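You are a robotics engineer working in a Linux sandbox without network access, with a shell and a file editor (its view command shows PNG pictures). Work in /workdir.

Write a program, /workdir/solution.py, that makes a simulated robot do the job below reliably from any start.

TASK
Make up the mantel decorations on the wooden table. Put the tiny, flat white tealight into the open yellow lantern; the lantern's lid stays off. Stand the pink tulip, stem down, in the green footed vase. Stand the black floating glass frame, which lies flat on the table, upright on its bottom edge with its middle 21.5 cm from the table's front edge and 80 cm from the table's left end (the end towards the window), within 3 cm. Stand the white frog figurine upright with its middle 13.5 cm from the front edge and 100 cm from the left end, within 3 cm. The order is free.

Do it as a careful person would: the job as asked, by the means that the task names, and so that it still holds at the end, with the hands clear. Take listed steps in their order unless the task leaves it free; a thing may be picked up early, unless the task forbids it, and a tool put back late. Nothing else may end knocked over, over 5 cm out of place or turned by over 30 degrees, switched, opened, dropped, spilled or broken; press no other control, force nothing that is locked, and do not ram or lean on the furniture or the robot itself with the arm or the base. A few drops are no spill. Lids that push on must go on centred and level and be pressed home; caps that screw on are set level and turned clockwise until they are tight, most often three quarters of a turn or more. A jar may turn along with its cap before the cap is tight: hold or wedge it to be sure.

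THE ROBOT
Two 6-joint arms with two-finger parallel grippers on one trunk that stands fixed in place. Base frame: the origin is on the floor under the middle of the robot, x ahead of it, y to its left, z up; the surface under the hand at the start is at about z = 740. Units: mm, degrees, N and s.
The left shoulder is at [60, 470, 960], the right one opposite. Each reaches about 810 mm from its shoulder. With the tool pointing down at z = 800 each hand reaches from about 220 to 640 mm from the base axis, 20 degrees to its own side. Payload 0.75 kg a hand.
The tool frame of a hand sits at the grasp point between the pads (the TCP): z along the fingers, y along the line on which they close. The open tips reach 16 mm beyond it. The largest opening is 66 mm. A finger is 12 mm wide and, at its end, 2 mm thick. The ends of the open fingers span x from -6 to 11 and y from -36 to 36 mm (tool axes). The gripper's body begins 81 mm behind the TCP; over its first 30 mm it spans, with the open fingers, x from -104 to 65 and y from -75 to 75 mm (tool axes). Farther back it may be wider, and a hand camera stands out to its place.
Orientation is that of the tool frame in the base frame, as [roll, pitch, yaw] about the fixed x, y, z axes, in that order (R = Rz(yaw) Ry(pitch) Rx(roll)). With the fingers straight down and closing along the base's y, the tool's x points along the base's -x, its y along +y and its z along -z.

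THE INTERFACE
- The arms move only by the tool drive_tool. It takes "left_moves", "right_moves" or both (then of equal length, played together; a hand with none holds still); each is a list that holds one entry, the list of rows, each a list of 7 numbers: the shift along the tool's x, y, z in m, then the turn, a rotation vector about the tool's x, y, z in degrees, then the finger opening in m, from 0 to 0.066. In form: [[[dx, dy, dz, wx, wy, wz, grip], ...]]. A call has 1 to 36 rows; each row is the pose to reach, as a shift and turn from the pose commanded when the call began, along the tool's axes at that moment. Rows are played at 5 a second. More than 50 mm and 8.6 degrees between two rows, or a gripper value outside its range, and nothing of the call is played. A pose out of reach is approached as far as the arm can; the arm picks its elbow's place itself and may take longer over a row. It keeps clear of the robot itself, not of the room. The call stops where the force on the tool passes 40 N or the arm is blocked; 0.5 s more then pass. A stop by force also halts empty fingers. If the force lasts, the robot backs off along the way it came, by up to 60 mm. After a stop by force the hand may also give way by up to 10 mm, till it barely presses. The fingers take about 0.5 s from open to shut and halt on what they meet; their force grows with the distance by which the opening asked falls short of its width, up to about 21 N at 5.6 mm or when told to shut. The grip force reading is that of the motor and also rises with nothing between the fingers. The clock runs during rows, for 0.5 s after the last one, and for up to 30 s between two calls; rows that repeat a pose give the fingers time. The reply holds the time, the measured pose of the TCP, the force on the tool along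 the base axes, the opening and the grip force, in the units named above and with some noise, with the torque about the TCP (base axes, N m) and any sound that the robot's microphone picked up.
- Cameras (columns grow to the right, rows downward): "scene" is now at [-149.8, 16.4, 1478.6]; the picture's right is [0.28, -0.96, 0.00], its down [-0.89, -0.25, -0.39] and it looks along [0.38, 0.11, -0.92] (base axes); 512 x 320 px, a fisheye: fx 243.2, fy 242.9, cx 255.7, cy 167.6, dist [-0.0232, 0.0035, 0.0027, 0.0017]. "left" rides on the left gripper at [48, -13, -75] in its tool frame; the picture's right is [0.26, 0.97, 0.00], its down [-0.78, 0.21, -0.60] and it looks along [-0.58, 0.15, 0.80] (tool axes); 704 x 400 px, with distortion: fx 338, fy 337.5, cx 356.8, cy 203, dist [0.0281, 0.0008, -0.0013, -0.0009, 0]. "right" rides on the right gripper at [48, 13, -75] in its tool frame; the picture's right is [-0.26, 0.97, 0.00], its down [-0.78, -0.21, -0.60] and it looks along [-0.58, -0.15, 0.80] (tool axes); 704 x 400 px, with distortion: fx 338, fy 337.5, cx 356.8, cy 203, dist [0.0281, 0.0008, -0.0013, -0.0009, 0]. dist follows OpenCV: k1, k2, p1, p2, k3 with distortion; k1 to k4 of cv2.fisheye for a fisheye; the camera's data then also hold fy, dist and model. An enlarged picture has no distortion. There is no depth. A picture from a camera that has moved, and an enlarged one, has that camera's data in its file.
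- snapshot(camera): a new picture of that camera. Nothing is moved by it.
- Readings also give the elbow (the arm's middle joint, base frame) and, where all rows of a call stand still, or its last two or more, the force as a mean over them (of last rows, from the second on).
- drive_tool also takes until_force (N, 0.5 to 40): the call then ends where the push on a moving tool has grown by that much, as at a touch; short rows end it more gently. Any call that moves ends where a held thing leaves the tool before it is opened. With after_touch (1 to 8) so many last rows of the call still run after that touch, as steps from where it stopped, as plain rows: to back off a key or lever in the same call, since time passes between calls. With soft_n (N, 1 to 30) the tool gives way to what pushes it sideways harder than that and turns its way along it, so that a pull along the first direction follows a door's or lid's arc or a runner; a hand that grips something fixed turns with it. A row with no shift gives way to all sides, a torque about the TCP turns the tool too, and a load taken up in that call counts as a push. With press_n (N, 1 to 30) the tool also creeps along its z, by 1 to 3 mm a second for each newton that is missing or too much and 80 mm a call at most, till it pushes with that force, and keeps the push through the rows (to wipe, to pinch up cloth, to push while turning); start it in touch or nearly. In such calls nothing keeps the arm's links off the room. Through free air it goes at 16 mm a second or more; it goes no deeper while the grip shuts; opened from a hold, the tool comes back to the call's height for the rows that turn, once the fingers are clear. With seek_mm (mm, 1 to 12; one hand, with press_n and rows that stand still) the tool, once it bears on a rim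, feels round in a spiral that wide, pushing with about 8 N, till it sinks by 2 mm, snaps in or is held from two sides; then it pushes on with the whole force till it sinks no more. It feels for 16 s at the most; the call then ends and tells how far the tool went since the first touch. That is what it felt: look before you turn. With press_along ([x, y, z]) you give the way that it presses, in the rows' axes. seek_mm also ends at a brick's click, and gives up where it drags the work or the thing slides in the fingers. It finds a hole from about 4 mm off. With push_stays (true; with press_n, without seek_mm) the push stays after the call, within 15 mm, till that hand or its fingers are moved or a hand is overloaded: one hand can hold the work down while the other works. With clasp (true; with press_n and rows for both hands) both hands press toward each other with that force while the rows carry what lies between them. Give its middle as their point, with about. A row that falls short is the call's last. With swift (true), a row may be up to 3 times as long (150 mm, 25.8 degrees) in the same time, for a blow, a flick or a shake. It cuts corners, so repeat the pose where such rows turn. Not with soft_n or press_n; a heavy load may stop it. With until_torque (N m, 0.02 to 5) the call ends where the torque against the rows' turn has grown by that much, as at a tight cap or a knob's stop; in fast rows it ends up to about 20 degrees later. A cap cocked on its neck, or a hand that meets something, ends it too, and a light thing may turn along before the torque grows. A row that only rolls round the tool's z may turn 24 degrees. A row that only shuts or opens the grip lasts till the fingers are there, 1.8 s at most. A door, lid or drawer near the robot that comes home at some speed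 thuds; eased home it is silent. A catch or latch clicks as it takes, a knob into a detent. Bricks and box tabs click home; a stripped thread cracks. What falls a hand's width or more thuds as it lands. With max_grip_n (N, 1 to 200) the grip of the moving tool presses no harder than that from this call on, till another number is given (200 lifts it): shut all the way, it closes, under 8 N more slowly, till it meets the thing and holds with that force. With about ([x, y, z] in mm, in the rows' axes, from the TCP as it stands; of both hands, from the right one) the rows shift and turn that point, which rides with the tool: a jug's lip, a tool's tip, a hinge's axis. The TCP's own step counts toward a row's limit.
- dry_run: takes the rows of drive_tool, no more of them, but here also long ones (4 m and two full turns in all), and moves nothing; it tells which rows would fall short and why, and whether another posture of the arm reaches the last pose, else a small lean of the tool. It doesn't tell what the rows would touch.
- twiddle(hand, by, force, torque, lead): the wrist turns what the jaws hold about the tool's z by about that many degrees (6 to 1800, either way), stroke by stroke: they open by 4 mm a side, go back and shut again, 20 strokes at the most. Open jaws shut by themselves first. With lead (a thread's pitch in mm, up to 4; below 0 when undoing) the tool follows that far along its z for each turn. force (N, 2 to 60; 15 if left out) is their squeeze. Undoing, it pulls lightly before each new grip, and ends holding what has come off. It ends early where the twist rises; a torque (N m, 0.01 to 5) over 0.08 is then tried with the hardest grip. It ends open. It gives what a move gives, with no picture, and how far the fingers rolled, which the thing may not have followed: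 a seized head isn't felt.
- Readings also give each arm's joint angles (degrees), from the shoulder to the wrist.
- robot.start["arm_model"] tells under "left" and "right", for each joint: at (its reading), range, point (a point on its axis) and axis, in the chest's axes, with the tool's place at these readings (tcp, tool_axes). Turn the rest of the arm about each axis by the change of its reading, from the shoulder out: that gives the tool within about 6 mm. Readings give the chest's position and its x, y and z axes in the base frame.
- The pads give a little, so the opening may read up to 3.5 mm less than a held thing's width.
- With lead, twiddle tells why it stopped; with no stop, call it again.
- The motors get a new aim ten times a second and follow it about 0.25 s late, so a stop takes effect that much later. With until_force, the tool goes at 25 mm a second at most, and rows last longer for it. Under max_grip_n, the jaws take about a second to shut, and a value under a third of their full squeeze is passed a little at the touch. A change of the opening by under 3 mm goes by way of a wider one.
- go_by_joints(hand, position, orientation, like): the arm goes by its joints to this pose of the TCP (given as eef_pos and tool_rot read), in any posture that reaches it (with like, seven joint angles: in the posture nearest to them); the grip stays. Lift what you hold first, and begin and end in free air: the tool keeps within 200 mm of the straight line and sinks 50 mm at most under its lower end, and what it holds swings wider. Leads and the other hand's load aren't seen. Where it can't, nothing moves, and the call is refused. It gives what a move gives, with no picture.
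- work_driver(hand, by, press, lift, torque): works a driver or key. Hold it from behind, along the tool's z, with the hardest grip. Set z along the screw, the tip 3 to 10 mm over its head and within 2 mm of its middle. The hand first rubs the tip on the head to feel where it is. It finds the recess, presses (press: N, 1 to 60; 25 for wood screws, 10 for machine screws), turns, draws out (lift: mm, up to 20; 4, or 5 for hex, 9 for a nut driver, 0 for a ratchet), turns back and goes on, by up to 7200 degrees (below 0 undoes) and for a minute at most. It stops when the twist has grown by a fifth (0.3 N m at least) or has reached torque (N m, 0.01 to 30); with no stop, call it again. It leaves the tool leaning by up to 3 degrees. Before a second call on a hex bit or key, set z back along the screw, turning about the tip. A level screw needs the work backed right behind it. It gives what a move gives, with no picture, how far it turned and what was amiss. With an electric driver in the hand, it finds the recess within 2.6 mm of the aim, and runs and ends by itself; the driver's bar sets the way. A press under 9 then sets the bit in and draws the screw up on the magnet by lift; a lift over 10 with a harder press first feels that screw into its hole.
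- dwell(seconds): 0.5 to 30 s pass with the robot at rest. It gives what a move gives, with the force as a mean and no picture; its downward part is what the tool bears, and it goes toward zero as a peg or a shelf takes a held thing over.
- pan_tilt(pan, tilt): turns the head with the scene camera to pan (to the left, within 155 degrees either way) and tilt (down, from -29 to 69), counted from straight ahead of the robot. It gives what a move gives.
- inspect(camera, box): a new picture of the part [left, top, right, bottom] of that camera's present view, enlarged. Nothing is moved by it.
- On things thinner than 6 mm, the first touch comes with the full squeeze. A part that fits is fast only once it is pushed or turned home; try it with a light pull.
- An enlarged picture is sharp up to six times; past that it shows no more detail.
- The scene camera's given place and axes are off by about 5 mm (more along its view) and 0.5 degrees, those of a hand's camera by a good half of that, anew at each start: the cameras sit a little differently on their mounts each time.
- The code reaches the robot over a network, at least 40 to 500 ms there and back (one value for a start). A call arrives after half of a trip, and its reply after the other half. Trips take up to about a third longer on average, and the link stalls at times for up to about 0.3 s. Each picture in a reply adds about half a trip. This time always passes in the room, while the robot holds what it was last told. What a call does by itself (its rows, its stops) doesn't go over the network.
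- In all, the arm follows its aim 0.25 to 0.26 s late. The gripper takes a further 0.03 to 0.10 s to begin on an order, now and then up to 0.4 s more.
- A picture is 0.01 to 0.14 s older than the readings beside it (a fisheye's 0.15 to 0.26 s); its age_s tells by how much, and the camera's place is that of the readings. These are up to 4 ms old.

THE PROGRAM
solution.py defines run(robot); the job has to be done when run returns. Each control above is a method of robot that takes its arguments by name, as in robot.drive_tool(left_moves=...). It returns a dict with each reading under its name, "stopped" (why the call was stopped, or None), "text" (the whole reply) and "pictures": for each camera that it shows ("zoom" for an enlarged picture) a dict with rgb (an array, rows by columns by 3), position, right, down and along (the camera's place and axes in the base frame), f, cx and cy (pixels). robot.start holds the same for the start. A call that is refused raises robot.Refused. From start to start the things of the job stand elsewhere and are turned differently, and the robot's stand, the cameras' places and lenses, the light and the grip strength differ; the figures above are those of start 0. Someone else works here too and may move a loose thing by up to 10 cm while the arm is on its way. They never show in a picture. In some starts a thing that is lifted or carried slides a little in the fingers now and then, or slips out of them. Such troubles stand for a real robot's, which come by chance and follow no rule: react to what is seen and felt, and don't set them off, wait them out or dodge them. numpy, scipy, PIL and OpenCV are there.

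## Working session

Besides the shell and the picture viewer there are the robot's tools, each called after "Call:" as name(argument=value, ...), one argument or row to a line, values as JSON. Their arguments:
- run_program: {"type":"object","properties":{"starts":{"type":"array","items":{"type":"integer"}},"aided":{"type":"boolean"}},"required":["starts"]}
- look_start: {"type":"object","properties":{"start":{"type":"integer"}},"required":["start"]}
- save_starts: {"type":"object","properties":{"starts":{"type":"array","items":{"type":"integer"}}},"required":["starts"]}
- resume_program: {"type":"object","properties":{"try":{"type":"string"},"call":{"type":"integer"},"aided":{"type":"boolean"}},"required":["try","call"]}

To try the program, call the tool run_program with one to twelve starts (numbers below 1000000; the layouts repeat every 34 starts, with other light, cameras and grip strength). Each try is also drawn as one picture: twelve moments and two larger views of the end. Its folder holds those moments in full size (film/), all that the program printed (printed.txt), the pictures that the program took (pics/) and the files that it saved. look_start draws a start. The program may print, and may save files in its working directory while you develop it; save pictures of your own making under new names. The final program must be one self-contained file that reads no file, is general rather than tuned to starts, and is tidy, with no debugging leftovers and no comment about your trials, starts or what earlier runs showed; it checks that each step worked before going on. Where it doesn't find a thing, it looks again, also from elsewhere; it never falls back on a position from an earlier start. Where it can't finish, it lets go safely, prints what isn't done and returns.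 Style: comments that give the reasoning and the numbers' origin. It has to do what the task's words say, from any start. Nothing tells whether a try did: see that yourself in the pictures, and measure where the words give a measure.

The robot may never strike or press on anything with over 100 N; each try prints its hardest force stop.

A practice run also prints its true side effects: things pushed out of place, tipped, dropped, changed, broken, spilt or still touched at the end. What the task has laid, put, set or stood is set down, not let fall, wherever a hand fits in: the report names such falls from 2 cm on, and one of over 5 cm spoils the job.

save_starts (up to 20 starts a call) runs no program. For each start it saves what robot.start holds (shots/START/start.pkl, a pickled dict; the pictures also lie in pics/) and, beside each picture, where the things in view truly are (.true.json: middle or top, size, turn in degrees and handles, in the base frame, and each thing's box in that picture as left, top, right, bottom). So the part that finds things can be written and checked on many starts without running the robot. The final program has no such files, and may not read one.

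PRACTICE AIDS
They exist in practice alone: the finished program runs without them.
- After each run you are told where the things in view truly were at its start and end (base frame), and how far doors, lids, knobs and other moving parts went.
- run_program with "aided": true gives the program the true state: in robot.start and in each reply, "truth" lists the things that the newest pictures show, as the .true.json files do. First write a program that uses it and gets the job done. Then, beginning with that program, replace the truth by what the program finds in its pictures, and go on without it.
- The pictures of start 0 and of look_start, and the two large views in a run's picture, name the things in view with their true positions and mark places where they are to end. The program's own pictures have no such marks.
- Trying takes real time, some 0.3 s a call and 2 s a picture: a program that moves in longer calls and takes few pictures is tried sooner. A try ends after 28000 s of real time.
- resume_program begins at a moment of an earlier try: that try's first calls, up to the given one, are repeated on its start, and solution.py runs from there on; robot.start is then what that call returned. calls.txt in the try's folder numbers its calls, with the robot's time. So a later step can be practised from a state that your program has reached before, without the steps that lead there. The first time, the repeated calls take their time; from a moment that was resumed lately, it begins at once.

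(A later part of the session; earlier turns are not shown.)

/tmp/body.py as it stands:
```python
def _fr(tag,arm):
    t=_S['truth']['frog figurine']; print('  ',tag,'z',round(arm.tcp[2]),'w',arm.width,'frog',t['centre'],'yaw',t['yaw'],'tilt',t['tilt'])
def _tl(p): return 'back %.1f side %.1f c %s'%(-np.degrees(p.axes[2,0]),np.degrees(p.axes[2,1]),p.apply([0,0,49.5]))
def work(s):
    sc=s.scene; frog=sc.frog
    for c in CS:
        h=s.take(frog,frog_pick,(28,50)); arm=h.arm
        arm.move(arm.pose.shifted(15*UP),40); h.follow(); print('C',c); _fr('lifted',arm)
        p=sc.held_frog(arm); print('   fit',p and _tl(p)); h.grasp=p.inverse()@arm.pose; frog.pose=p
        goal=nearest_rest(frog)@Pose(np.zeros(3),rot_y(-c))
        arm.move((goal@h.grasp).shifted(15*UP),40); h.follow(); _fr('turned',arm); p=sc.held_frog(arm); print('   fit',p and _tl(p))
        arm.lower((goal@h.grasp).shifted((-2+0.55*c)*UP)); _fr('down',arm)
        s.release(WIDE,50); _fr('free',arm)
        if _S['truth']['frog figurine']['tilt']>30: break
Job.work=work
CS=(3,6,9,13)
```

```bash
cd /workdir; cat src/b_shapes.py src/d_room.py
```

```text
# ------------------------------------------------------------------ shapes

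def spread_on_sphere(count):
    """Evenly spread unit vectors (a Fibonacci spiral), 3 % long so that their hull fits the ball."""
    z = 1 - (2 * np.arange(count) + 1) / count
    around = np.arange(count) * np.pi * (3 - np.sqrt(5))
    return 1.03 * np.c_[np.sqrt(1 - z ** 2) * np.cos(around), np.sqrt(1 - z ** 2) * np.sin(around), z]


SPHERE = spread_on_sphere(40)
CIRCLE = np.array([rot_z(a)[:, 0] for a in range(0, 360, 10)])


def box(x, y, z):
    """The eight corners of a box with these ranges."""
    return np.array([[a, b, c] for a in x for b in y for c in z], float)


def skin(corners, spacing):
    """Points about `spacing` apart on the faces of a solid whose corners are ordered as in box."""
    grid = corners.reshape(2, 2, 2, 3)
    for axis in range(3):
        near, far = grid.take([0], axis), grid.take([1], axis)
        count = int(np.linalg.norm(far - near, axis=-1).max() / spacing) + 2
        grid = np.concatenate([near + t * (far - near) for t in np.linspace(0, 1, count)], axis)
    outer = np.ones(grid.shape[:3], bool)
    outer[1:-1, 1:-1, 1:-1] = False
    return grid[outer]


class Shape:
    """A thing's form in its own axes: convex parts, each a colour (or None) and corner points.

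    `rests` are its poses on a level surface at the origin. `girth` is half its usual thickness.
    """

    is_round = False
    pointer = (1, 0, 0)   # a direction that lies about level in every rest, and so tells the turn

    def __init__(self, parts, rests, girth):
        self.parts, self.rests, self.girth = parts, rests, girth
        self.points = np.concatenate([points for _, points in parts])
        self.middle, self.reach = self.points.mean(0), lengths(self.points).max()
        self.colours = sorted({colour for colour, _ in parts if colour})
        # About 120 probes inside the coloured parts, shared out by size, serve the coarse search.
        rng = np.random.default_rng(0)
        sizes = np.array([np.sort(np.ptp(p, axis=0))[1:].prod() * bool(c) for c, p in parts])
        self.probes = []
        for (colour, points), count in zip(parts, np.ceil(120 * sizes / sizes.sum()).astype(int)):
            a, b = rng.choice(points, (2, count))
            inner = 0.85 * (a + rng.random((count, 1)) * (b - a)) + 0.15 * points.mean(0)
            self.probes += [(colour, point) for point in inner]


class Turned(Shape):
    """A shell that is round about z, from its outline of (radius, height) and its wall thickness."""

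    is_round = True

    def __init__(self, colour, outline, wall=0.0, bare=0):
        """The first `bare` stretches of the outline do not have the colour."""
        self.outline, self.wall = np.array(outline, float), wall
        self.radius, self.height = self.outline.max(0)
        rings = [CIRCLE * r + UP * z for r, z in self.outline]
        parts = [(colour if n >= bare else None, np.r_[a, b]) for n, (a, b) in enumerate(zip(rings, rings[1:]))]
        super().__init__(parts, [Pose(np.zeros(3))], self.radius)

    def distance(self, points):
        flat = np.c_[np.hypot(points[:, 0], points[:, 1]), points[:, 2]]
        inside = flat[:, 0] < np.interp(flat[:, 1], self.outline[:, 1], self.outline[:, 0])
        return to_segments(flat, self.outline[:-1], self.outline[1:])[0].min(0) - self.wall * inside


class Limbs(Shape):
    """Chains of balls (x, y, z, radius), each chain with a colour and a flattening along z."""

    def __init__(self, chains, rests, girth):
        links = [(colour, flat, a, b) for colour, flat, balls in chains for a, b in zip(balls, balls[1:])]
        self.starts, self.ends = (np.array([link[n] for link in links], float) for n in (2, 3))
        super().__init__([(colour, np.concatenate([SPHERE * [1, 1, flat] * r + centre for *centre, r in pair]))
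                          for colour, flat, *pair in links], rests, girth)

    def distance(self, points):
        gap, along = to_segments(points, self.starts[:, :3], self.ends[:, :3])
        return (gap - self.starts[:, 3:] - along * (self.ends - self.starts)[:, 3:]).min(0)


class PictureFrame(Shape):
    """x runs across, y to the top edge and z out of the face; the origin is the middle."""

    HALF = np.array([83.5, 114.0, 15.5])
    RAIL = 17.0
    GLASS = 1.5   # the front pane's face
    FLAT = Pose(UP * HALF[2], rot_z(-90))
    STANDING = Pose(UP * HALF[1], rot_y(-90) @ rot_z(-90))

    def __init__(self):
        x, y, z = self.HALF
        rails = [box((s * x, s * (x - self.RAIL)), (-y, y), (-z, z)) for s in (1, -1)]
        rails += [box((-x, x), (s * y, s * (y - self.RAIL)), (-z, z)) for s in (1, -1)]
        # The photo's green field lies below its sky: that tells the bottom edge from the top.
        super().__init__([("black", skin(rail, 32)) for rail in rails]
                         + [("green", box((-48, 48), (-45, 5), (0, 1))), (None, box((-x, x), (-y, y), (0, 1)))],
                         [self.FLAT, self.STANDING], 40)

    def distance(self, points):
        return to_box(points, -self.HALF, self.HALF)


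# All sizes are in mm, measured on the things themselves in calibrated pictures.
LANTERN = Turned("yellow", [(52, 0), (55.5, 6), (56, 215)], wall=6)
LID = Turned("yellow", [(57, 0), (57, 10), (44, 36), (15, 55), (15, 80), (0, 96)])
VASE = Turned("green", [(42, 0), (42, 10), (32, 25), (44, 50), (53, 80), (49, 110), (33, 140), (29, 155),
                        (35, 176)], wall=4)
VASE_FLOOR = 25.0   # inside, above the table
TEALIGHT = Turned("white", [(19, 0), (19, 14), (0, 14)], bare=1)   # the metal cup mirrors the wood
FRAME = PictureFrame()

# The origin is the middle of the bloom, and x runs from the stem to it. Lying on its bloom and
# the stem's end, the tulip slopes by 3 degrees; it may lie rolled by any angle.
STEM_END = np.array([-236.0, 2.0, 0.0])
STEM = [(-234, 2, 0, 2.7), (-196, -3.5, 0, 2.7), (-156, -7, 0, 2.7), (-120, -7.7, 0, 2.7), (-80, -5, 0, 2.7),
        (-24, 0.5, 0, 2.7)]
BARE_STEM = np.array([(x, np.interp(x, *np.array(STEM).T[:2]), 0) for x in range(-230, -135, 6)])
PETALS = ("pink", 1, [(-14, 0.5, 0, 10), (-3, 0, 0, 15), (14, 0, 0, 13.5)])
BLOOM = Limbs([PETALS], [], 15)
TULIP = Limbs([("green", 1, STEM),
               ("green", 0.25, [(-132, -10, 0, 1), (-84, -15, 0, 7), (-35, -22.5, 0, 1)]),
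               ("green", 0.25, [(-110, -4, 0, 1), (-72, 6, 0, 6), (-35, 21, 0, 1)]),
               PETALS],
              [Pose(UP * 15, rot_y(-3) @ rot_x(roll)) for roll in (0, 90, 180)], 15)
TULIP.probes = Limbs([("green", 1, STEM), PETALS], [], 15).probes   # the leaves may stand on edge
TULIP.pointer = BARE_STEM.mean(0)

# The origin is on the table under the middle of the frog, which looks along -x. It sits so far
# back that a tilt of 6 degrees tips it over. Lying, it rolls on its round body by up to 30 degrees.
FROG_HEAD = np.array([4.0, 15.0, 80.0])
FROG_LEG = [(-19, 47, 12), (-28, -16, 7)]   # the knee and the ankle of the folded leg
FROG_BELLY = np.array([1.0, 12.0, 32.0])
FROG = Limbs([("white", 1, [(*FROG_BELLY, 28), (6, 16, 53, 20), (4, 16, 83, 18), (-4, 5, 86, 10)]),
              ("white", 1, [(-1, 24, 97, 6), (9, 7, 98, 6)]),
              ("white", 1, [(8, 27, 55, 11), (6, 35, 31, 12)]),
              ("white", 1, [(-8, 21, 17, 16), (-17, 52, 13, 11), (-27, 27, 10, 8), (-28, -20, 7, 7)]),
              ("white", 1, [(8, 0, 16, 12), (11, -26, 15, 10), (11, -53, 8, 7), (8, -49, 65, 6), (23, -49, 69, 4)]),
              ("white", 1, [(8, -2, 52, 8), (13, -42, 42, 6)])],
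             [Pose(np.zeros(3))] + [Pose(UP * 29, rot_y(tilt) @ rot_z(roll)) @ Pose(-FROG_BELLY)
                                    for tilt, roll in ((92, 0), (97, -28), (-105, 0))], 45)
FROG.pointer = (0, 1, 0)

# A finger's sections as (z, inner face, outer face, half width), the faces counted from the
# half opening; then the gripper's rail, hand camera, side block, motor and wrist. Tool axes.
FINGER_SECTIONS = [(16, 0, 2, 5), (0, 0.5, 8, 10), (-20, 2.5, 17, 17), (-48, 6, 27, 28), (-78, 7, 27, 21)]
FINGER = [np.concatenate([box((-w, w), (inner, outer), [z]) for z, inner, outer, w in pair])
          for pair in zip(FINGER_SECTIONS, FINGER_SECTIONS[1:])]
GRIPPER = [box((-22, 17), (-76, 76), (-100, -75)), box((17, 62), (-24, 24), (-100, -70)),
           box((-112, -60), (-22, 22), (-135, -95)), box((-60, 15), (-22, 22), (-135, -95)),
           box((-35, 35), (-35, 35), (-215, -135))]
HAND_CAMERA = np.array([48.0, 0.0, -75.0])
FINGERTIP = 16.0     # beyond the TCP
LINK_RADIUS = 38.0   # of the forearm and the upper arm
TABLE_TOP = skin(box((300, 800), (-950, 650), (TABLE_Z, TABLE_Z)), 100)   # roughly, for any stand of the robot
PLATE = np.array([(-200.0, -610, 600), (178, 610, 830)])   # the robot's base plate, in the base frame

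# The back of the table belongs to other things, which the cameras do not follow. These boxes
# keep the hands off them: (mm from the front edge), (mm from the left end), height.
KEEP_OUT = [((294, 900), (450, 508), 88),       # cream candle
            ((315, 900), (330, 490), 122),      # green candle, and both flames
            ((305, 900), (0, 260), 160),        # clock
            ((362, 900), (1055, 1120), 235),    # wooden frame, which stands at a slant
            ((350, 900), (1120, 1180), 235),
            ((338, 900), (1180, 1245), 235),
            ((270, 900), (1280, 1800), 40),     # sponge
            ((410, 900), (1480, 1800), 150),    # printer
            ((480, 900), (0, 1800), 250),       # bottle and photo stand
            ((600, 900), (0, 1800), 1500),      # shelf
            ((-600, 900), (-600, -200), 1500)]  # wall with the window
CLEAR_TOP = skin(box((0, 330), (-1750, 0), (0, 0)), 60)   # the front of the table, from its front left corner
KEEP_OUT_CORNERS = [np.array([depth, from_left, (-100, height)], float).T for depth, from_left, height in KEEP_OUT]


def both_fingers(points, opening):
    one = points + [0, opening / 2, 0]
    return [one, one * [1, -1, 1]]


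def arm_parts(arm, fingers_only=False):
    """The convex parts of an arm as it stands, in the base frame."""
    elbow, wrist, tcp, axes = chain(arm.side, arm.q)
    tool = Pose(tcp, axes)
    parts = [tool.apply(finger) for part in FINGER for finger in both_fingers(part, arm.width)]
    if not fingers_only:
        joints = [SPHERE * (LINK_RADIUS + 8) + joint for joint in (shoulder(arm.side), elbow, wrist)]
        parts += [tool.apply(part) for part in GRIPPER] + [np.r_[a, b] for a, b in zip(joints, joints[1:])]
    return parts


# ---------------------------------------------------------------- planning

ROOMY = 18.0      # a gap that needs no bettering: the hand strays by a few mm when it goes slowly
TIGHT = 3.0       # the least gap that is accepted
OPEN_AIR = 45.0   # from this gap on, the hand may swing and go fast
STEP = 16.0       # between the poses of a way that are checked
FINGER_SKIN = np.unique(np.concatenate([skin(part, 11) for part in FINGER]).round(), axis=0)
GRIPPER_SKIN = np.concatenate([skin(part, 18) for part in GRIPPER])


class Way(NamedTuple):
    """A way between a pose of the tool and open air."""

    pose: Pose
    path: list   # joint angles, from the pose outwards in steps of STEP
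    gap: float
    merit: float


class Mover:
    """Plans for one arm, with its fingers at an opening and perhaps a load held with some grasp."""

    def __init__(self, scene, side, opening, spared=(), load=None, grasp=None):
        """Fingers and load may touch the table; the `spared` things too, but only the load if there is one."""
        self.scene, self.side, self.spared, self.load = scene, side, spared, load
        self.body = np.concatenate([GRIPPER_SKIN, *both_fingers(FINGER_SKIN, opening)])
        self.first_free = 10 + len(self.body) if load else 0   # of the points in `gaps`
        if load:   # where it touches something already, the points next to those keep it from going on
            points = load.shape.points[::3]
            clear = scene.room(load.pose.apply(points), load) > TIGHT + 2
            self.body = np.concatenate([self.body, grasp.local(points[clear])])

    def gaps(self, q):
        """The least distances (mm, up to 60) of arm and load: to what they must not touch, and to all."""
        elbow, wrist, tcp, axes = chain(self.side, q)
        links = elbow + np.outer(np.arange(10) / 9, wrist - elbow)
        points = np.concatenate([links, Pose(tcp, axes).apply(self.body)])
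        radii = np.r_[[LINK_RADIUS] * 10, np.zeros(len(self.body))]
        heights = points[:, 2] - radii - TABLE_Z
        hard, soft = [60.0, heights[:10 + len(GRIPPER_SKIN)].min()], [heights.min()]
        for thing in self.scene.known():
            near = np.flatnonzero(lengths(points - thing.pose.position) - radii < thing.shape.reach + 60)
            if len(near) and thing is not self.load:
                gap = thing.shape.distance(thing.pose.local(points[near])) - radii[near]
                soft.append(gap.min())
                hard.append(gap[near < self.first_free].min(initial=60) if thing in self.spared else gap.min())
        on_table = self.scene.table.local(points) * [1, -1, 1]
        extent = np.array([(min(column) - 100, max(column) + 100) for column in on_table[::8].T.tolist()]).T
        for low, high in KEEP_OUT_CORNERS:
            if np.all(low < extent[1]) and np.all(high > extent[0]):
                hard.append((to_box(on_table, low, high) - radii).min())
        # The robot itself: upper arm, forearm, both pedestals and the head's mast. Its own parts
        # move together, so half the gap will do. It guards the pedestals up to a radius of 114 mm
        # (says dry_run) and its plate, both by its readings, which are up to 10 mm off there.
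        posts = np.array([shoulder("left"), shoulder("right"), (-170, 0, 1500)])
        gap = to_segments(points[10:][self.body[:, 2] > -135][::2], np.array([elbow, elbow, *posts]),
                          np.array([shoulder(self.side), wrist, *posts * [1, 1, 0]]))[0]
        hard.append(2 * (gap.min(1) - [60, 40, 122, 122, 90]).min())
        hard.append((to_box(points, *PLATE) - radii).min() - 10)
        # Up to 35 degrees from where the arm has balked it counts as tight, so that a retry differs.
        wary = [TIGHT + 1 + 0.4 * np.abs(q - balk).max() for balk in self.scene.arms[self.side].balks]
        return min(hard + wary), min(hard + soft)

    def out_from(self, q, direction):
        """The way from the joint angles q towards open air, as far as the arm reaches.

        Fingers that straddle a thing, or point down, first draw back along themselves.
        """
        start = pose = Pose(*forward(self.side, q))
        drawing = start.axes[2, 2] < -0.7 or self.spared and not self.load
        path, gap, free = [q], 60.0, self.gaps(q)[1]
        while free < OPEN_AIR and len(path) < 28:
            pose = backed_off(pose, STEP) if drawing and len(path) == 1 else pose.shifted(direction * STEP)
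            step = straight(self.side, path[-1], *pose)
            if step is None:
                break
            path.append(step[-1])
            here, free = self.gaps(step[-1])
            gap = min(gap, here)
        return Way(start, path, gap, min(gap, ROOMY) - (OPEN_AIR - min(free, OPEN_AIR)) / 3)

    def best_out(self, q, directions=None, enough=ROOMY):
        """Of the ways out, the best: upwards, back along the fingers, or up and towards the robot."""
        tcp, axes = forward(self.side, q)
        homewards = unit((shoulder(self.side) - tcp) * [1, 1, 0])
        best = None
        for direction in directions or (UP, -axes[:, 2], unit(UP - [0.3, 0, 0]), unit(UP + 0.4 * homewards)):
            way = self.out_from(q, direction)
            if best is None or way.merit > best.merit + 0.5:
                best = way
            if best.merit >= enough - 0.5:
                break
        return best

    def best_way(self, options, directions=None):
        """The best way to any of the (tool pose, cost in mm of gap) on offer; None if all are too tight."""
        ranked = []
        for pose, cost in options:
            q = inverse(self.side, *pose, PARK)
            if q is not None:
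                gap = min(self.gaps(q)[0], ROOMY)
                if gap >= TIGHT:
                    ranked.append((gap, cost + posture_cost(q), q))
        best = None
        for gap, cost, q in sorted(ranked, key=lambda entry: entry[1] - entry[0]):
            if best is not None and gap - cost <= best.merit:
                break
            way = self.best_out(q, directions, gap)
            way = way._replace(gap=min(way.gap, gap), merit=min(way.merit, gap) - cost)
            if way.gap >= TIGHT and (best is None or way.merit > best.merit):
                best = way
        return best

    def trace(self, q, poses):
        """The joint path from q straight through some tool poses, and its least gap; or None."""
        path = [q]
        for pose in poses:
            step = straight(self.side, path[-1], *pose)
            if step is None:
                return None
            path += step
        return path, min(self.gaps(q)[0] for q in path[1:])

    def route(self, start, goal):
        """A joint path through open air: direct, with the arm raised, or by a detour."""
        need = min(28.0, self.gaps(start)[1] - 2, self.gaps(goal)[1] - 2)
        rng = np.random.default_rng(0)
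        lift = np.array([0, -1.0, 0, 0, 0, 0])   # at the shoulder: up and back
        detours = [[start + a * lift, goal + b * lift] for a, b in
                   ((0, 0), (10, 0), (0, 10), (10, 10), (25, 10), (10, 25), (25, 25))]
        detours += [[start + a * lift, PARK, goal + a * lift] for a in (0, 10, 25)]
        detours += [[start + a * lift, (start + goal) / 2 + 15 * lift + rng.normal(0, 25, 6), goal + b * lift]
                    for a, b in rng.choice([0, 10, 25], (200, 2))]
        for detour in detours:
            stops = [start, *np.clip(detour, JOINT_RANGE[:, 0] + 5, JOINT_RANGE[:, 1] - 5), goal]
            path = [q for a, b in zip(stops, stops[1:]) for q in joint_line(a, b, 2.0)]
            if all(self.gaps(q)[1] >= need for q in path[4::5] + path):
                return path
        raise Trouble(f"the {self.side} arm finds no free route")


def backed_off(pose, distance):
    return pose.shifted(-distance * pose.axes[:, 2])


def posture_cost(q):
    """In mm of gap: for a twisted wrist, a joint near its stop, and a straight elbow or wrist."""
    to_stop = np.minimum(q - JOINT_RANGE[:, 0], JOINT_RANGE[:, 1] - q).min()
    return (0.012 * np.abs(q[3:] - [0, 50, 0]).sum() + 0.5 * max(0, 14 - to_stop)
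            + 0.2 * max(0, 55 - q[2]) + 0.3 * max(0, 20 - abs(q[4])))
```

```bash
cd /workdir; cat src/c_seeing.py
```

```text
# ------------------------------------------------------------------ seeing

def silhouette(view, parts, margin=0):
    """The window of a picture that some convex parts (in pixels) cover, and their mask in it."""
    every = np.concatenate(parts)
    size = np.array(view.rgb.shape[1::-1])
    low = np.clip(np.floor(every.min(0)) - margin, 0, size - 1).astype(int)
    high = np.clip(np.ceil(every.max(0)) + margin + 1, low + 1, size).astype(int)
    mask = np.zeros((high - low)[::-1], np.uint8)
    for part in parts:   # in sixteenths of a pixel
        cv2.fillConvexPoly(mask, cv2.convexHull(np.round((part - low) * 16).astype(np.int32)), 1, cv2.LINE_8, 4)
    return (slice(low[1], high[1]), slice(low[0], high[0])), mask


def cover(view, parts, grow):
    """Mask of the whole picture for convex parts in the base frame, grown by some pixels."""
    covered = np.zeros(view.rgb.shape[:2], np.uint8)
    ahead = [part[view.depth(part) > 5] for part in parts]
    pixels = [view.pixels(part) for part in ahead if len(part) > 2]
    if pixels:
        window, mask = silhouette(view, pixels)
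        covered[window] = mask
    return cv2.dilate(covered, np.ones((2 * grow + 1,) * 2, np.uint8)) > 0


def log_colour(rgb):
    """Red over green, green over blue, and brightness, as logarithms: shade changes only the last."""
    r, g, b = cv2.split(np.log(cv2.GaussianBlur(rgb.astype(np.float32), (0, 0), 0.7) + 4))
    return np.dstack([r - g, g - b, (r + g + b) / 3])


def colour_votes(colour, tone):
    """From -1 (surely not that colour) to 1, for log colours less the wood's.

    Against the wood, yellow is (+0.1, +1.0), green (-0.45, +0.5), pink (+0.65, -0.4) and
    white (-0.18, -0.24) under any light. Each limit lies about half way.
    """
    red, blue, light = cv2.split(tone)
    margins = {"yellow": [(blue - 0.45) / 0.2, (red + 0.27) / 0.08],
               "green": [(-0.25 - red) / 0.1, (blue + 0.05) / 0.1],
               "pink": [(red - 0.3) / 0.15, (-0.12 - blue) / 0.1],
               "white": [(-0.12 - blue) / 0.06, (-0.04 - red) / 0.05, (red + 0.3) / 0.05, (blue + 0.45) / 0.08,
                         (light + 0.8) / 0.2],
               "black": [(-0.65 - light) / 0.25]}[colour]
    return np.clip(np.minimum.reduce(margins), -1, 1)


class Look:
    """A view with its colours told against the table's wood, and the robot's place in it."""

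    def __init__(self, view, wood, robot_parts):
        """`wood` is the camera's last log colour of the table, in case this view shows too little."""
        self.view = view
        self.robot = cover(view, robot_parts, 4)
        self.blank = view.rgb.max(2) == 0
        colours = log_colour(view.rgb)
        red, blue, _ = cv2.split(colours)
        wooden = (abs(red - 0.2) < 0.14) & (abs(blue - 0.25) < 0.13) & cover(view, [TABLE_TOP], 0) & ~self.robot
        self.wood = np.median(colours[wooden], axis=0) if wood is None or wooden.mean() > 0.15 else wood
        self.tone = colours - self.wood

    def votes(self, shape, others):
        """A map of votes for each of a shape's colours, with 0 where nothing can be told.

        Other things may hide the shape, and they account for their own colours and for white
        (their gloss). The robot accounts for black and white.
        """
        screens = [(self.robot, ["black"])]
        screens += [(cover(self.view, thing.parts(), 2), thing.shape.colours) for thing in others]
        maps = {}
        for colour in shape.colours:
            votes = maps[colour] = colour_votes(colour, self.tone)
            votes[self.blank] = 0
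            for screen, colours in screens:
                votes[screen] = 0 if colour in [*colours, "white"] else np.maximum(votes[screen], 0)
        return maps


class Match(NamedTuple):
    """How a pose fits the pictures."""

    pose: Pose
    score: float    # votes within the outline, in square mm
    seen: float     # share of the thing that is in sight, in the best view
    purity: float   # share of that which has the right colour
    spill: float    # share of a band round the outline that has the colour too

    @property
    def good(self):
        return self.seen > 0.25 and self.purity > 0.72 and self.spill < 0.3


def stands(pose):
    return pose.axes[2, 2] > 0.9


class Fitter:
    """Fits a shape's outline to the colours in some looks."""

    CELL = 4.0   # of the coarse search, in mm: under the thickness of the tulip's stem

    def __init__(self, shape, looks, others):
        self.shape = shape
        self.sources = [(look.view, look.votes(shape, others)) for look in looks]
        self.cuts = np.cumsum([len(points) for _, points in shape.parts])[:-1]

    def _outlines(self, pose, near, band=0.0):
        """For each view and colour: the votes round the outline, its mask, and mm per pixel at `near`."""
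        points = pose.apply(self.shape.points)
        for view, maps in self.sources:
            if view.depth(points).min() < 15:   # beside or behind the lens
                continue
            pixel = max(view.depth(near)[0], 15) / view.focal[0]
            parts = np.split(view.pixels(points), self.cuts)
            for colour, votes in maps.items():
                own = [part for part, (tint, _) in zip(parts, self.shape.parts) if tint == colour]
                window, mask = silhouette(view, own, int(band / pixel))
                yield votes[window], mask, pixel

    def score(self, pose, near):
        """Poses that are compared need one scale, or the one farthest from a camera would win."""
        return sum(cv2.mean(votes, mask)[0] * cv2.countNonZero(mask) * pixel ** 2
                   for votes, mask, pixel in self._outlines(pose, near))

    def best_of(self, poses):
        return max(poses, key=lambda pose: self.score(pose, poses[0].apply(self.shape.middle)))

    def judge(self, pose):
        agree, clash, spilt, around = np.full(4, 1e-6)
        for votes, mask, pixel in self._outlines(pose, pose.apply(self.shape.middle), band=10):
            gap = cv2.distanceTransform(1 - mask, cv2.DIST_L2, 3) * pixel
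            inside, band = votes[mask > 0] * pixel ** 2, votes[(gap > 3) & (gap < 10)] * pixel ** 2
            agree += inside[inside > 0].sum()
            clash -= inside[inside < 0].sum()
            spilt += band[band > 0].sum()
            around += np.abs(band).sum()
        seen = 0.0
        for view, maps in self.sources:
            points = pose.apply([point for _, point in self.shape.probes])
            pixels = np.round(view.pixels(points)).astype(int)
            seen = max(seen, np.mean([shown and maps[colour][v, u] != 0 for (colour, _), (u, v), shown
                                      in zip(self.shape.probes, pixels, view.shows(points))]))
        return Match(pose, agree - clash, seen, agree / (agree + clash), spilt / around)

    def polish(self, pose, moves, about=None, steps=(6, 1.5)):
        """The best pose nearby. Each row of `moves` is a shift and turn worth about 1 mm."""
        def at(x):
            change = x @ moves
            return pose.turned(turn(change[3:]), about).shifted(change[:3])

        x, near = np.zeros(len(moves)), pose.apply(self.shape.middle)
        for step in steps:   # the small pull towards the start keeps what is not seen from drifting
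            x = minimize(lambda x: 0.5 * norm(x) - self.score(at(x), near), x, method="Nelder-Mead",
                         options={"initial_simplex": x + np.r_[[0 * x], step * np.eye(len(x))],
                                  "xatol": step / 8, "fatol": np.inf, "maxfev": 50 * len(x)}).x
        return self.judge(at(x))

    def settle(self, pose):
        """Polish a pose by sliding and turning it on the table."""
        moves = [*np.eye(6)[:2]]
        if not self.shape.is_round:
            moves.append(np.r_[0, 0, 0, UP * np.degrees(1 / self.shape.reach)])
        if self.shape is TULIP:   # it also rolls, and 3 degrees are 1 mm at its leaves
            moves.append(np.r_[0, 0, 0, 3 * pose.axes[:, 0]])
        if self.shape is FROG and not stands(pose):
            return self.polish(pose, np.eye(6)[[0, 1, 3, 4, 5]], pose.apply(FROG_BELLY))
        return self.polish(pose, np.array(moves))

    def sweep(self, low, high, count=3):
        """Try every resting pose in a stretch of the table, coarsely; the best few, polished."""
        pad = int(self.shape.reach / self.CELL) + 2
        size = ((high - low) / self.CELL).astype(int)
        cells = (np.mgrid[-pad:size[0] + pad, -pad:size[1] + pad].reshape(2, -1).T) * self.CELL + low
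        layers = {}

        def layer(colour, height):
            """Votes on a level plane; wide patches count little, and hidden ones a little against."""
            if (colour, height) not in layers:
                points = np.c_[cells, np.full(len(cells), TABLE_Z + height)]
                total = sum(sample(maps[colour], view.pixels(points).reshape(*(size + 2 * pad), 2))
                            * (view.depth(points) > 15).reshape(size + 2 * pad) for view, maps in self.sources)
                wide = cv2.GaussianBlur(np.maximum(total, 0), (0, 0), self.shape.girth / self.CELL)
                layers[colour, height] = total - wide - 0.3 * (total == 0)
            return layers[colour, height]

        best, which, tried = np.full(size, -np.inf), np.zeros(size, int), []
        stride = np.degrees(2.5 * self.CELL / self.shape.reach)
        for rest in self.shape.rests:
            for yaw in [0] if self.shape.is_round else np.arange(0, 360, stride):
                pose = Pose(UP * TABLE_Z, rot_z(yaw)) @ rest
                total = np.zeros(size, np.float32)
                for (colour, _), (x, y, z) in zip(self.shape.probes, pose.apply([p for _, p in self.shape.probes])):
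                    i, j = round(x / self.CELL) + pad, round(y / self.CELL) + pad
                    total += layer(colour, 7 * round((z - TABLE_Z) / 7))[i:i + size[0], j:j + size[1]]
                which[total > best] = len(tried)
                best = np.maximum(best, total)
                tried.append(pose)
        matches = []
        for _ in range(count):
            i, j = np.unravel_index(best.argmax(), size)
            matches.append(self.settle(tried[which[i, j]].shifted(at_height(low + self.CELL * np.array([i, j]), 0))))
            best[max(i - 12, 0):i + 13, max(j - 12, 0):j + 13] = -np.inf
        return matches


def stem_maps(look, near):
    """Where a picture shows something thin and green near a point (0 to 1), and where that can be told.

    Before a green patch that is wider than the leaves, such as the bottle, it cannot.
    """
    pixel = look.view.depth(near)[0] / look.view.focal[0]
    green = patches = np.uint8(colour_votes("green", look.tone) > -0.5)   # so thin a stem blurs into the wall
    for operation, size in ((cv2.MORPH_CLOSE, 12), (cv2.MORPH_OPEN, 30), (cv2.MORPH_DILATE, 10)):
        patches = cv2.morphologyEx(patches, operation,
                                   cv2.getStructuringElement(cv2.MORPH_ELLIPSE, (int(size / pixel) | 1,) * 2))
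    thin = np.tanh(3 * cv2.GaussianBlur(np.float32(green > patches), (0, 0), 2.5 / pixel))
    return thin, np.maximum(thin, (patches == 0) & ~look.robot)


def find_edge(looks, start, length, width):
    """The first edge of the wood from a pose along its x: a pose at the middle of a width (y), or None.

    The tone's step over 4 mm is averaged along lines across what shows of the width, 21 cm at
    the least. So grain and single things stay under 0.09, while the table's edges pass 0.16.
    """
    points = start.apply(np.mgrid[:length, -width / 2:width / 2:3, :1].reshape(3, -1).T)
    total = 0
    for look in looks:
        vessels = np.maximum(colour_votes("yellow", look.tone), colour_votes("green", look.tone)) > 0
        hidden = cv2.dilate(np.float32(vessels | look.robot | look.blank), np.ones((5, 5)))
        pixels = np.where(look.view.shows(points)[:, None], look.view.pixels(points), -9).reshape(length, -1, 2)
        tone, shown = sample(look.tone, pixels), sample(1 - hidden, pixels) > 0.99
        counts = (shown[:-4] & shown[4:] & np.all(np.abs(tone[:-4]) < [0.13, 0.16, 0.7], axis=2))[..., None]
        total += np.float32(np.dstack([np.clip((tone[:-4] - tone[4:]) * [2, 2, 1], -0.3, 0.3) * counts, counts]))
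    slants, sizes = np.arange(-3, 3.01, 0.1), []   # the calibration may turn the map by a degree or so
    for slope in np.tan(np.radians(slants)):
        shear = np.array([[1, 0, 0], [3 * slope, 1, -slope * width / 2]])
        lines = cv2.warpAffine(total, shear, total.shape[1::-1]).sum(1)
        sizes.append(lengths(lines[:, :3]) / np.maximum(lines[:, 3], 70))
    steps = np.flatnonzero(np.max(sizes, axis=0) > 0.12)
    if len(steps) == 0:
        return None
    rows = steps[0] + np.arange(-2, 9)
    weights = np.take(sizes, rows, axis=1, mode="clip") ** 2
    best = weights.max(1).argmax()
    return start @ Pose(np.array([np.average(rows, weights=weights[best]) + 2, 0, 0]), rot_z(slants[best]))


def find_table(by_head, by_hands):
    """The pose of the table's front left corner (x inwards, y to the left).

    Both edges are sought outwards from the middle of the top. The hand cameras look down past
    the front edge, which the robot's plate may hide from the head.
    """
    end = find_edge([by_head], Pose(np.array([430, 400, TABLE_Z]), rot_z(90)), 540, 220)
    front = find_edge(by_hands, Pose(np.array([430, 0, TABLE_Z]), rot_z(180)), 290, 1400)
    if end is None or front is None:
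        raise Trouble("the table's edges were not seen")
    # The flat top ends 5 mm inside the outline of its rounded rim.
    return front @ Pose(np.array([-5, front.local(end.position)[1], 0]), rot_z(180))


def surroundings(points, margin):
    """Some points, each shifted by a margin both ways along each axis."""
    return np.concatenate([np.add(points, shift) for shift in margin * np.r_[np.eye(3), -np.eye(3)]])


class Thing:
    def __init__(self, name, shape):
        self.name, self.shape = name, shape
        self.pose = None      # None while its place is not known
        self.seen = False     # whether the last look at it bore the pose out
        self.resting = True   # on the table; if not, it is in a hand or in its vessel

    def parts(self):
        return [self.pose.apply(points) for _, points in self.shape.parts]

    def points(self):
        return self.pose.apply(self.shape.points)


def turn_on_table(shape, old, new):
    """The turn about the vertical from one pose to another; a tulip's roll is left out."""
    return np.eye(3) if shape.is_round else rot_z(heading(new.axes @ shape.pointer) - heading(old.axes @ shape.pointer))


def nearest_rest(thing):
    """The pose of rest on the table that is nearest to the thing's pose."""
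    rest = max(thing.shape.rests, key=lambda rest: rest.axes[2] @ thing.pose.axes[2])
    return Pose(at_height(thing.pose.position, TABLE_Z), turn_on_table(thing.shape, rest, thing.pose)) @ rest


class Scene:
    """Where the table and the things are, kept up to date by looking."""

    def __init__(self, eyes):
        self.eyes, self.arms = eyes, eyes.arms
        self.wood = {}
        # The big ones come first: once placed, they account for their pixels.
        self.things = [Thing("lantern", LANTERN), Thing("lid", LID), Thing("vase", VASE), Thing("frame", FRAME),
                       Thing("frog", FROG), Thing("tulip", TULIP), Thing("tealight", TEALIGHT)]
        self.lantern, _, self.vase, self.frame, self.frog, self.tulip, self.tealight = self.things
        by_hands = [self._look(arm.side, view, []) for arm, _, view, *_ in eyes.sightings]
        self.table = find_table(self._look("scene", mosaic(eyes.tiles), [box(*PLATE.T)]), by_hands)

    def _look(self, camera, view, robot_parts):
        look = Look(view, self.wood.get(camera), robot_parts)
        self.wood[camera] = look.wood
        return look

    def by_head(self, view):
        parts = [part for arm in self.arms.values() for part in arm_parts(arm)]
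        return self._look("scene", view, parts + [box(*PLATE.T)])

    def by_hand(self, arm, points=None):
        parts = [part for each in self.arms.values() for part in arm_parts(each, fingers_only=each is arm)]
        return self._look(arm.side, self.eyes.hand(arm, points), parts + [skin(box(*PLATE.T), 60)])

    def on_table(self, depth, from_left):
        return self.table.apply([depth, -from_left, 0])

    def kept_out(self, point):
        """Whether a point is off the table or among the other things; wall and clock are white too."""
        depth, from_left, _ = self.table.local(point) * [1, -1, 1]
        return min(depth, from_left - 20) < 0 or any(near + 10 < depth < far and left < from_left < right
                                                     for (near, far), (left, right), _ in KEEP_OUT)

    def known(self):
        return [thing for thing in self.things if thing.pose is not None]

    def room(self, points, but):
        """How far each point is from all that stands on the table, but for one thing."""
        on_table = self.table.local(points) * [1, -1, 1]
        return np.min([thing.shape.distance(thing.pose.local(points)) for thing in self.known() if thing is not but]
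                      + [to_box(on_table, *corners) for corners in KEEP_OUT_CORNERS], axis=0)

    def fitter(self, thing, looks, shape=None):
        return Fitter(shape or thing.shape, looks, [other for other in self.known() if other is not thing])

    def update(self, thing, looks):
        """Find a thing on the table in these looks, first where it was, then anywhere."""
        fitter, matches, gone = self.fitter(thing, looks), [], False
        thing.seen = False
        if thing.pose is not None:
            before = fitter.judge(thing.pose)
            if before.seen < 0.25:   # hidden: nothing speaks against its place
                return
            matches, gone = [fitter.settle(thing.pose)], before.seen > 0.4 and before.purity < 0.5
        if not any(match.good and match.purity > 0.82 for match in matches):
            corners = np.array([self.on_table(-10, 1600), self.on_table(380, 0)])[:, :2]
            matches += fitter.sweep(corners.min(0), corners.max(0))
        matches = [match for match in matches if match.good and not self.kept_out(match.pose.position)]
        if matches:
            thing.pose, thing.seen = max(matches, key=lambda m: m.score * (1 - 2 * m.spill)).pose, True
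        elif gone:
            thing.pose = None

    def look_round(self, point, arm=None, radius=260):
        """Look at the things within a radius of a point, by the head and perhaps a hand."""
        near = [thing for thing in self.known() if thing.resting and norm((point - thing.pose.position)[:2]) < radius]
        looks = [self.by_hand(arm)] if arm else []
        zooms = []
        for thing in near:
            if not any(zoom.shows(thing.points(), 20).all() for zoom in zooms):
                zooms.append(self.eyes.zoom(surroundings(thing.points(), 40), 60))
        looks += [self.by_head(zoom) for zoom in zooms]
        for thing in self.things:
            if thing in near or thing.pose is None:
                self.update(thing, looks)

    def look_everywhere(self):
        looks = [self.by_head(mosaic(self.eyes.scan()))]
        for thing in self.things:
            if thing.resting:
                self.update(thing, looks)

    def from_two_sides(self, points, watcher):
        """Looks by the head and by a hand that watches from the side: one alone shows no depth."""
        return [self.by_head(self.eyes.zoom(points)), self.by_hand(watcher, points)]

    def held_tulip(self, watcher):
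        """The tulip's pose, by where its bare stem hangs from the fingers; None if not within 20 degrees."""
        before = self.tulip.pose
        # Half a degree is 2 mm at the stem's end, and a roll by 45 degrees 5 mm at its bend.
        roll, *swing = np.mgrid[-135:181:45, -20:20.1:0.5, -20:20.1:0.5].reshape(3, -1)
        axes = before.axes @ Rotation.from_euler("xyz", np.transpose([roll, *swing]), degrees=True).as_matrix()
        stems = before.position + BARE_STEM @ axes.transpose(0, 2, 1)
        green, told = np.zeros((2, len(stems)))
        for look in self.from_two_sides(surroundings(self.tulip.points(), 60), watcher):
            pixels = look.view.pixels(stems.reshape(-1, 3)).reshape(8, -1, len(BARE_STEM), 2)
            for total, layer in zip((green, told), stem_maps(look, before.position)):
                total += np.concatenate([sample(layer, part) for part in pixels]).mean(1)
        best = np.argmax(green - 0.015 * np.hypot(*swing) - 0.0005 * abs(roll))   # in doubt it has not moved
        return Pose(before.position, axes[best]) if green[best] > max(0.5, 0.65 * told[best]) else None

    def held_frog(self, arm):
        """The frog's pose in the fingers, where it can swing about its head; None if that is not seen."""
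        head = self.frog.pose.apply(FROG_HEAD)
        fitter = self.fitter(self.frog, [self.by_hand(arm), self.by_head(self.eyes.zoom(surroundings([head], 120)))])
        for view, maps in fitter.sources:   # only against the wood: the wall is white, and the frog's underside is not
            maps["white"] *= cover(view, [self.table.apply(CLEAR_TOP)], 0)
        swung = [self.frog.pose.turned(turn(arm.pose.axes[:, 1] * angle), head) for angle in range(-105, 106, 15)]
        match = fitter.polish(fitter.best_of(swung), np.eye(6), head, (8, 4, 2, 1))
        return match.pose if match.good and norm(match.pose.apply(FROG_HEAD) - head) < 18 else None

    def tulip_in_vase(self, watcher):
        """Whether the bloom is over the vase, a stem's length from its floor.

        The stem leans on the neck, by 20 degrees at the most, and its foot slides the other way.
        """
        floor = self.vase.pose.position + UP * VASE_FLOOR
        upright = Pose(floor - UP * STEM_END[0], rot_y(-90))
        fitter = self.fitter(self.tulip, self.from_two_sides(surroundings([upright.position], 90), watcher), BLOOM)
        leans = [upright.turned(turn((a, b, 0)), floor + UP * 60) for a in range(-24, 25, 4) for b in range(-24, 25, 4)]
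        match = fitter.polish(fitter.best_of(leans), np.eye(6)[:3])
        stem = match.pose.position - floor
        if match.good and abs(norm(stem) + STEM_END[0]) < 25 and angle_between(stem, UP) < 25:
            self.tulip.pose = match.pose
        return self.tulip.pose is match.pose

    def tealight_in_lantern(self, look):
        """Whether, seen from above, a disc of nearly the tealight's size hides the yellow floor."""
        grid = np.mgrid[-50:51, -50:51].reshape(2, -1).T
        points = self.lantern.pose.position + np.c_[grid, np.full(len(grid), 20)]
        pale = np.where(look.robot, np.float32(0), -colour_votes("yellow", look.tone))
        floor = sample(pale, look.view.pixels(points).reshape(101, 101, 2))
        disc = cv2.getStructuringElement(cv2.MORPH_ELLIPSE, (31, 31)).astype(np.float32)
        share = cv2.filter2D(floor, -1, disc / disc.sum()).ravel()
        return share[lengths(grid) < 35].max() > 0.8
```

```bash
cd /workdir; cat dev/wrap.py; cat dev/resume.py; sed -n 180,200p runs/039_start202/calls.txt | cut -c1-220; ls runs/039_start202/pics | tail -80 | head -40
```

```text
# ===== development wrapper
import time as _time, pickle as _pk, traceback as _tb
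np.set_printoptions(linewidth=200,suppress=True,precision=1)
_S={'truth':{}, 't':0, 'n':0, 'calls':0, 'ind':0}
_LOG=open('log.txt','w')
_NAMES={'tealight':'tealight','lantern':'ceramic lantern','vase':'footed vase','tulip':'silk tulip','frame':'floating frame','frog':'frog figurine'}
class _Proxy:
    def __init__(s,r): s._r=r
    def __getattr__(s,k):
        v=getattr(s._r,k)
        if k in('start','Refused'): return v
        def f(**kw):
            o=v(**kw); _S['t']=o.get('time',_S['t']); _S['calls']+=1
            if o.get('stopped'): _log('STOPPED',k,o['stopped'])
            for line in o.get('text','').split('\n'):
                if any(w in line.lower() for w in('sound','thud','heard','click')): _log('SOUND',line[:150])
            for t in o.get('truth') or []:
                if t['name']=='floating frame' and t['centre'][0]>575 and t['centre'][2]==854 and t['yaw']==78: continue
                old=_S['truth'].get(t['name']); _S['truth'][t['name']]=t
                if old and t['name'] in _NAMES.values() and 'centre' in t and (norm(np.subtract(old['centre'],t['centre']))>2.5 or abs(old['tilt']-t['tilt'])>2) and not (_S.get('job') and _S['job'].hold and _NAMES[_S['job'].hold.thing.name]==t['name']):
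                    _log('   truth',t['name'],old['centre'],'->',t['centre'],'yaw',t['yaw'],'tilt',t['tilt'])
            return o
        return f
def _log(*a): print('%5.0f #%d'%(_S['t'],_S['calls']),' '*_S['ind'],*a,flush=True,file=_LOG)
def _mid(th):
    if th.name=='frog': return th.pose.apply([0,0,49.5])
    if th.name=='tulip': return th.pose.apply([-105,-1,0])
    return th.pose.position
def _err(th):
    t=_S['truth'].get(_NAMES.get(th.name))
    if th.pose is None: return 'NONE'
    return _mid(th)[:2]-t['centre'][:2] if t else _mid(th)[:2]
def _patch():
    def trace(cls,name,fmt=lambda r:r,args=lambda *a:''):
        f=getattr(cls,name) if isinstance(cls,type) else globals()[name]
        def g(*a,**k):
            t0=_time.time(); _S['ind']+=1
            try: r=f(*a,**k)
            except Trouble as e: _S['ind']-=1; _log(name,'TROUBLE',e); raise
            _S['ind']-=1; _log(name,args(*a),'->',fmt(r),'(%.0fs)'%(_time.time()-t0)); return r
        if isinstance(cls,type): setattr(cls,name,g)
        else: globals()[name]=g
    way=lambda w: w and 'gap %.0f tilt %.0f n%d q%s'%(w.gap,angle_between(w.pose.axes[:,2],-UP),len(w.path),np.round(w.path[0]).astype(int).tolist())
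    for n in('tealight_done','tulip_done','frame_done','frog_done','put_tealight','put_tulip','put_frame','put_frog','recover','set_down','stand_frog','look_at_tulip','look_at_frog'): trace(Job,n)
    trace(Job,'come_in',args=lambda s,a,m,w,t,*r:f'{t.name} {way(w)} miss {a.tcp-w.pose.position} F {a.force}')
    trace(Job,'take',lambda h:f'{h.arm.side} w {h.width:.1f} grasp {h.grasp.position}')
    trace(Job,'release',args=lambda *a:str([_S['truth'].get('frog figurine',{}).get(k) for k in ('centre','tilt')]));
    sg=Arm.set_grip
    def set_grip(a,o,squeeze=200):
        t0=_S['truth'].get('frog figurine',{}); r=sg(a,o,squeeze); t=_S['truth'].get('frog figurine',{})
        if t and norm(a.tcp-t['centre'])<70 and (o or squeeze<200): _log('   grip %.0f/%d'%(o,squeeze),'frog',t0.get('centre'),t0.get('tilt'),'->',t['centre'],t['tilt'],'z %.1f'%a.tcp[2])
        return r
    Arm.set_grip=set_grip
    1; trace(Job,'look_down',lambda r:r is not None)
    trace(Scene,'held_tulip',lambda p:p and f'mid {p.apply([-105,-1,0])} tilt {angle_between(p.axes[:,0],UP):.0f}',lambda s,l:f'was {_mid(s.tulip)} true {[_S["truth"].get("silk tulip",{}).get(k) for k in ("centre","tilt")]}')
    trace(Scene,'held_frog',lambda p:p and 'back %.1f side %.1f c %s'%(np.degrees(np.arctan2(-p.axes[2,0],p.axes[2,2])),np.degrees(p.axes[2,1]),p.apply([0,0,49.5])),lambda s,l:f'true {[_S["truth"].get("frog figurine",{}).get(k) for k in ("centre","tilt")]}')
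    up=Scene.update; pend=[]
    def update(s,th,looks):
        before=th.pose; up(s,th,looks); e=_err(th)
        moved=0 if before is None or th.pose is None else norm(th.pose.position-before.position)
        if th.name!='lid' and (isinstance(e,str) or (_S['truth'] and norm(e-_S.setdefault('e'+th.name,e))>3.5) or moved>4 or before is None) or th.name=='lid' and moved>6: _log('   upd',th.name,'seen' if th.seen else 'hidden','err' if _S['truth'] else 'at',e,'moved %.0f'%moved,'' if th.pose is None else 'yaw %.0f'%heading(th.pose.axes[:,0]))
    Scene.update=update
    lk=Scene._look
    def look(s,cam,view,parts):
        _S['n']+=1
        d=dict(view.__dict__); d['rgb']=cv2.imencode('.png',view.rgb)[1]
        _pk.dump(dict(cam=cam,view=d,parts=parts,wood=s.wood.get(cam),truth=dict(_S['truth']),things={t.name:(t.pose and tuple(t.pose),t.resting) for t in s.things},table=tuple(s.table) if hasattr(s,'table') else None,arms={k:(a.q,a.width) for k,a in s.arms.items()},cal=(s.eyes.error,{k:(a.zero,a.mount,a.drift,a.grip) for k,a in s.arms.items()}),woods=s.wood),open('look_%04d.pkl'%_S['calls'],'wb'))
        return lk(s,cam,view,parts)
    Scene._look=look
    fo=Arm.follow
    def follow(a,path,*r,**k):
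        fo(a,path,*r,**k); e=a.q-path[-1]
        if abs(e).max()>2.5 or norm(a.force)>26: _log('   follow miss',a.side,e,'F',a.force,'q',np.round(a.q))
        h=_S.get('job') and _S['job'].hold
        if h and h.arm is a:
            t=_S['truth'].get(_NAMES[h.thing.name])
            if t:
                l=a.pose.local(t['centre']); o=_S.get('held')
                if o is None or o[0] is not h or norm(l-o[1])>3: _log('   held',h.thing.name,'in tool',l,'tilt',t['tilt'],'w',a.width,'z',round(a.tcp[2])); _S['held']=(h,l)
    Arm.follow=follow
    ca=Eyes.calibrate
    def cal(s):
        r=ca(s); _log('calib rms %.2f n%d'%(r,len(s.sightings)),s.error,[(a.zero,a.mount[:3]) for a in s.arms.values()]); return r
    Eyes.calibrate=cal
    ji=Job.__init__
    def jinit(s,e): ji(s,e); _S['job']=s
    Job.__init__=jinit
    si=Scene.__init__
    def init(s,e):
        si(s,e); t=_S['truth'].get('framing table'); _log('table',s.table.position[:2],'%.2f'%heading(s.table.axes[:,0]),'true',t and np.array(t['top'][:2])+[-320,900])
    Scene.__init__=init
_run=run
def run(robot):
    _patch(); t0=_time.time()
    try: _run(_Proxy(robot))
    except Exception: print(_tb.format_exc())
    _log('real %.0f'%(_time.time()-t0)); _LOG.close()
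# usage: resume.py RUN LOOK [body.py] : builds a solution.py that takes over the state saved with that look
import sys,pickle,re,glob,numpy as np
run,n=sys.argv[1],int(sys.argv[2])
d=pickle.load(open(f'/workdir/runs/{run}/look_{n:04d}.pkl','rb'))
if 'cal' not in d:
    line=open(f'/workdir/runs/{run}/log.txt').readline(); v=[float(x) for x in re.findall(r'-?\d+\.\d*',line[line.index('['):])]
    d['cal']=(np.array(v[:6]),{k:(np.array(v[6+9*i:12+9*i]),np.r_[v[12+9*i:15+9*i],0,0,0],np.zeros(6),min(66,round(d['arms'][k][1]))) for i,k in enumerate(('left','right'))}); d['woods']={}
st={k:d[k] for k in('cal','woods','things','table','truth')}
src=''.join(open(f).read() for f in sorted(glob.glob('/workdir/src/*.py')))+open('/workdir/dev/wrap.py').read()
src+=f'''
_ST=_pk.loads({pickle.dumps(st)!r})
class _NoPan:
    def __init__(s,r): s._r=r
    def __getattr__(s,k): return (lambda **kw:None) if k=='pan_tilt' else getattr(s._r,k)
def get_ready(robot):
    if 'left_joint angles' not in robot.start: robot._r.start=robot.dwell(seconds=0.5)
    arms={{s:Arm(robot,s) for s in MIRROR}}
    for k,a in arms.items(): a.zero,a.mount,a.drift,a.grip=_ST['cal'][1][k]; a.anchor()
    e=Eyes(_NoPan(robot),arms); e.error=_ST['cal'][0]; e.whole.position,e.whole.axes=place_head_view(e.whole,e.error); e.tiles=[e.whole]
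    return e
find_table=lambda *a:Pose(*_ST['table'])
_si=Scene.__init__
def _init(s,e):
    _si(s,e); s.wood.update(_ST['woods'])
    for t in s.things: p,t.resting=_ST['things'][t.name]; t.pose=p and Pose(*p)
Scene.__init__=_init
'''
if len(sys.argv)>3: src+=open(sys.argv[3]).read()
open('/workdir/solution.py','w').write(src)
180 394.4 s inspect
181 396.9 s drive_tool
182 398.0 s drive_tool
183 399.5 s drive_tool
184 400.7 s drive_tool
185 407.5 s drive_tool
186 408.5 s drive_tool
187 413.3 s drive_tool
188 420.0 s drive_tool
189 420.1 s inspect
190 420.7 s inspect
191 420.9 s snapshot
192 421.2 s inspect
193 422.8 s dwell
194 430.7 s drive_tool
195 435.7 s drive_tool
196 436.7 s drive_tool
197 438.9 s drive_tool
198 440.0 s dwell
199 441.3 s drive_tool
200 442.7 s drive_tool
277_zoom.json
277_zoom.png
278_right.json
278_right.png
279_zoom.json
279_zoom.png
283_zoom.json
283_zoom.png
284_zoom.json
284_zoom.png
285_right.json
285_right.png
286_zoom.json
286_zoom.png
297_zoom.json
297_zoom.png
300_zoom.json
300_zoom.png
301_right.json
301_right.png
302_zoom.json
302_zoom.png
304_zoom.json
304_zoom.png
305_zoom.json
305_zoom.png
308_right.json
308_right.png
309_zoom.json
309_zoom.png
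312_right.json
312_right.png
313_zoom.json
313_zoom.png
329_zoom.json
329_zoom.png
332_right.json
332_right.png
333_zoom.json
333_zoom.png
```

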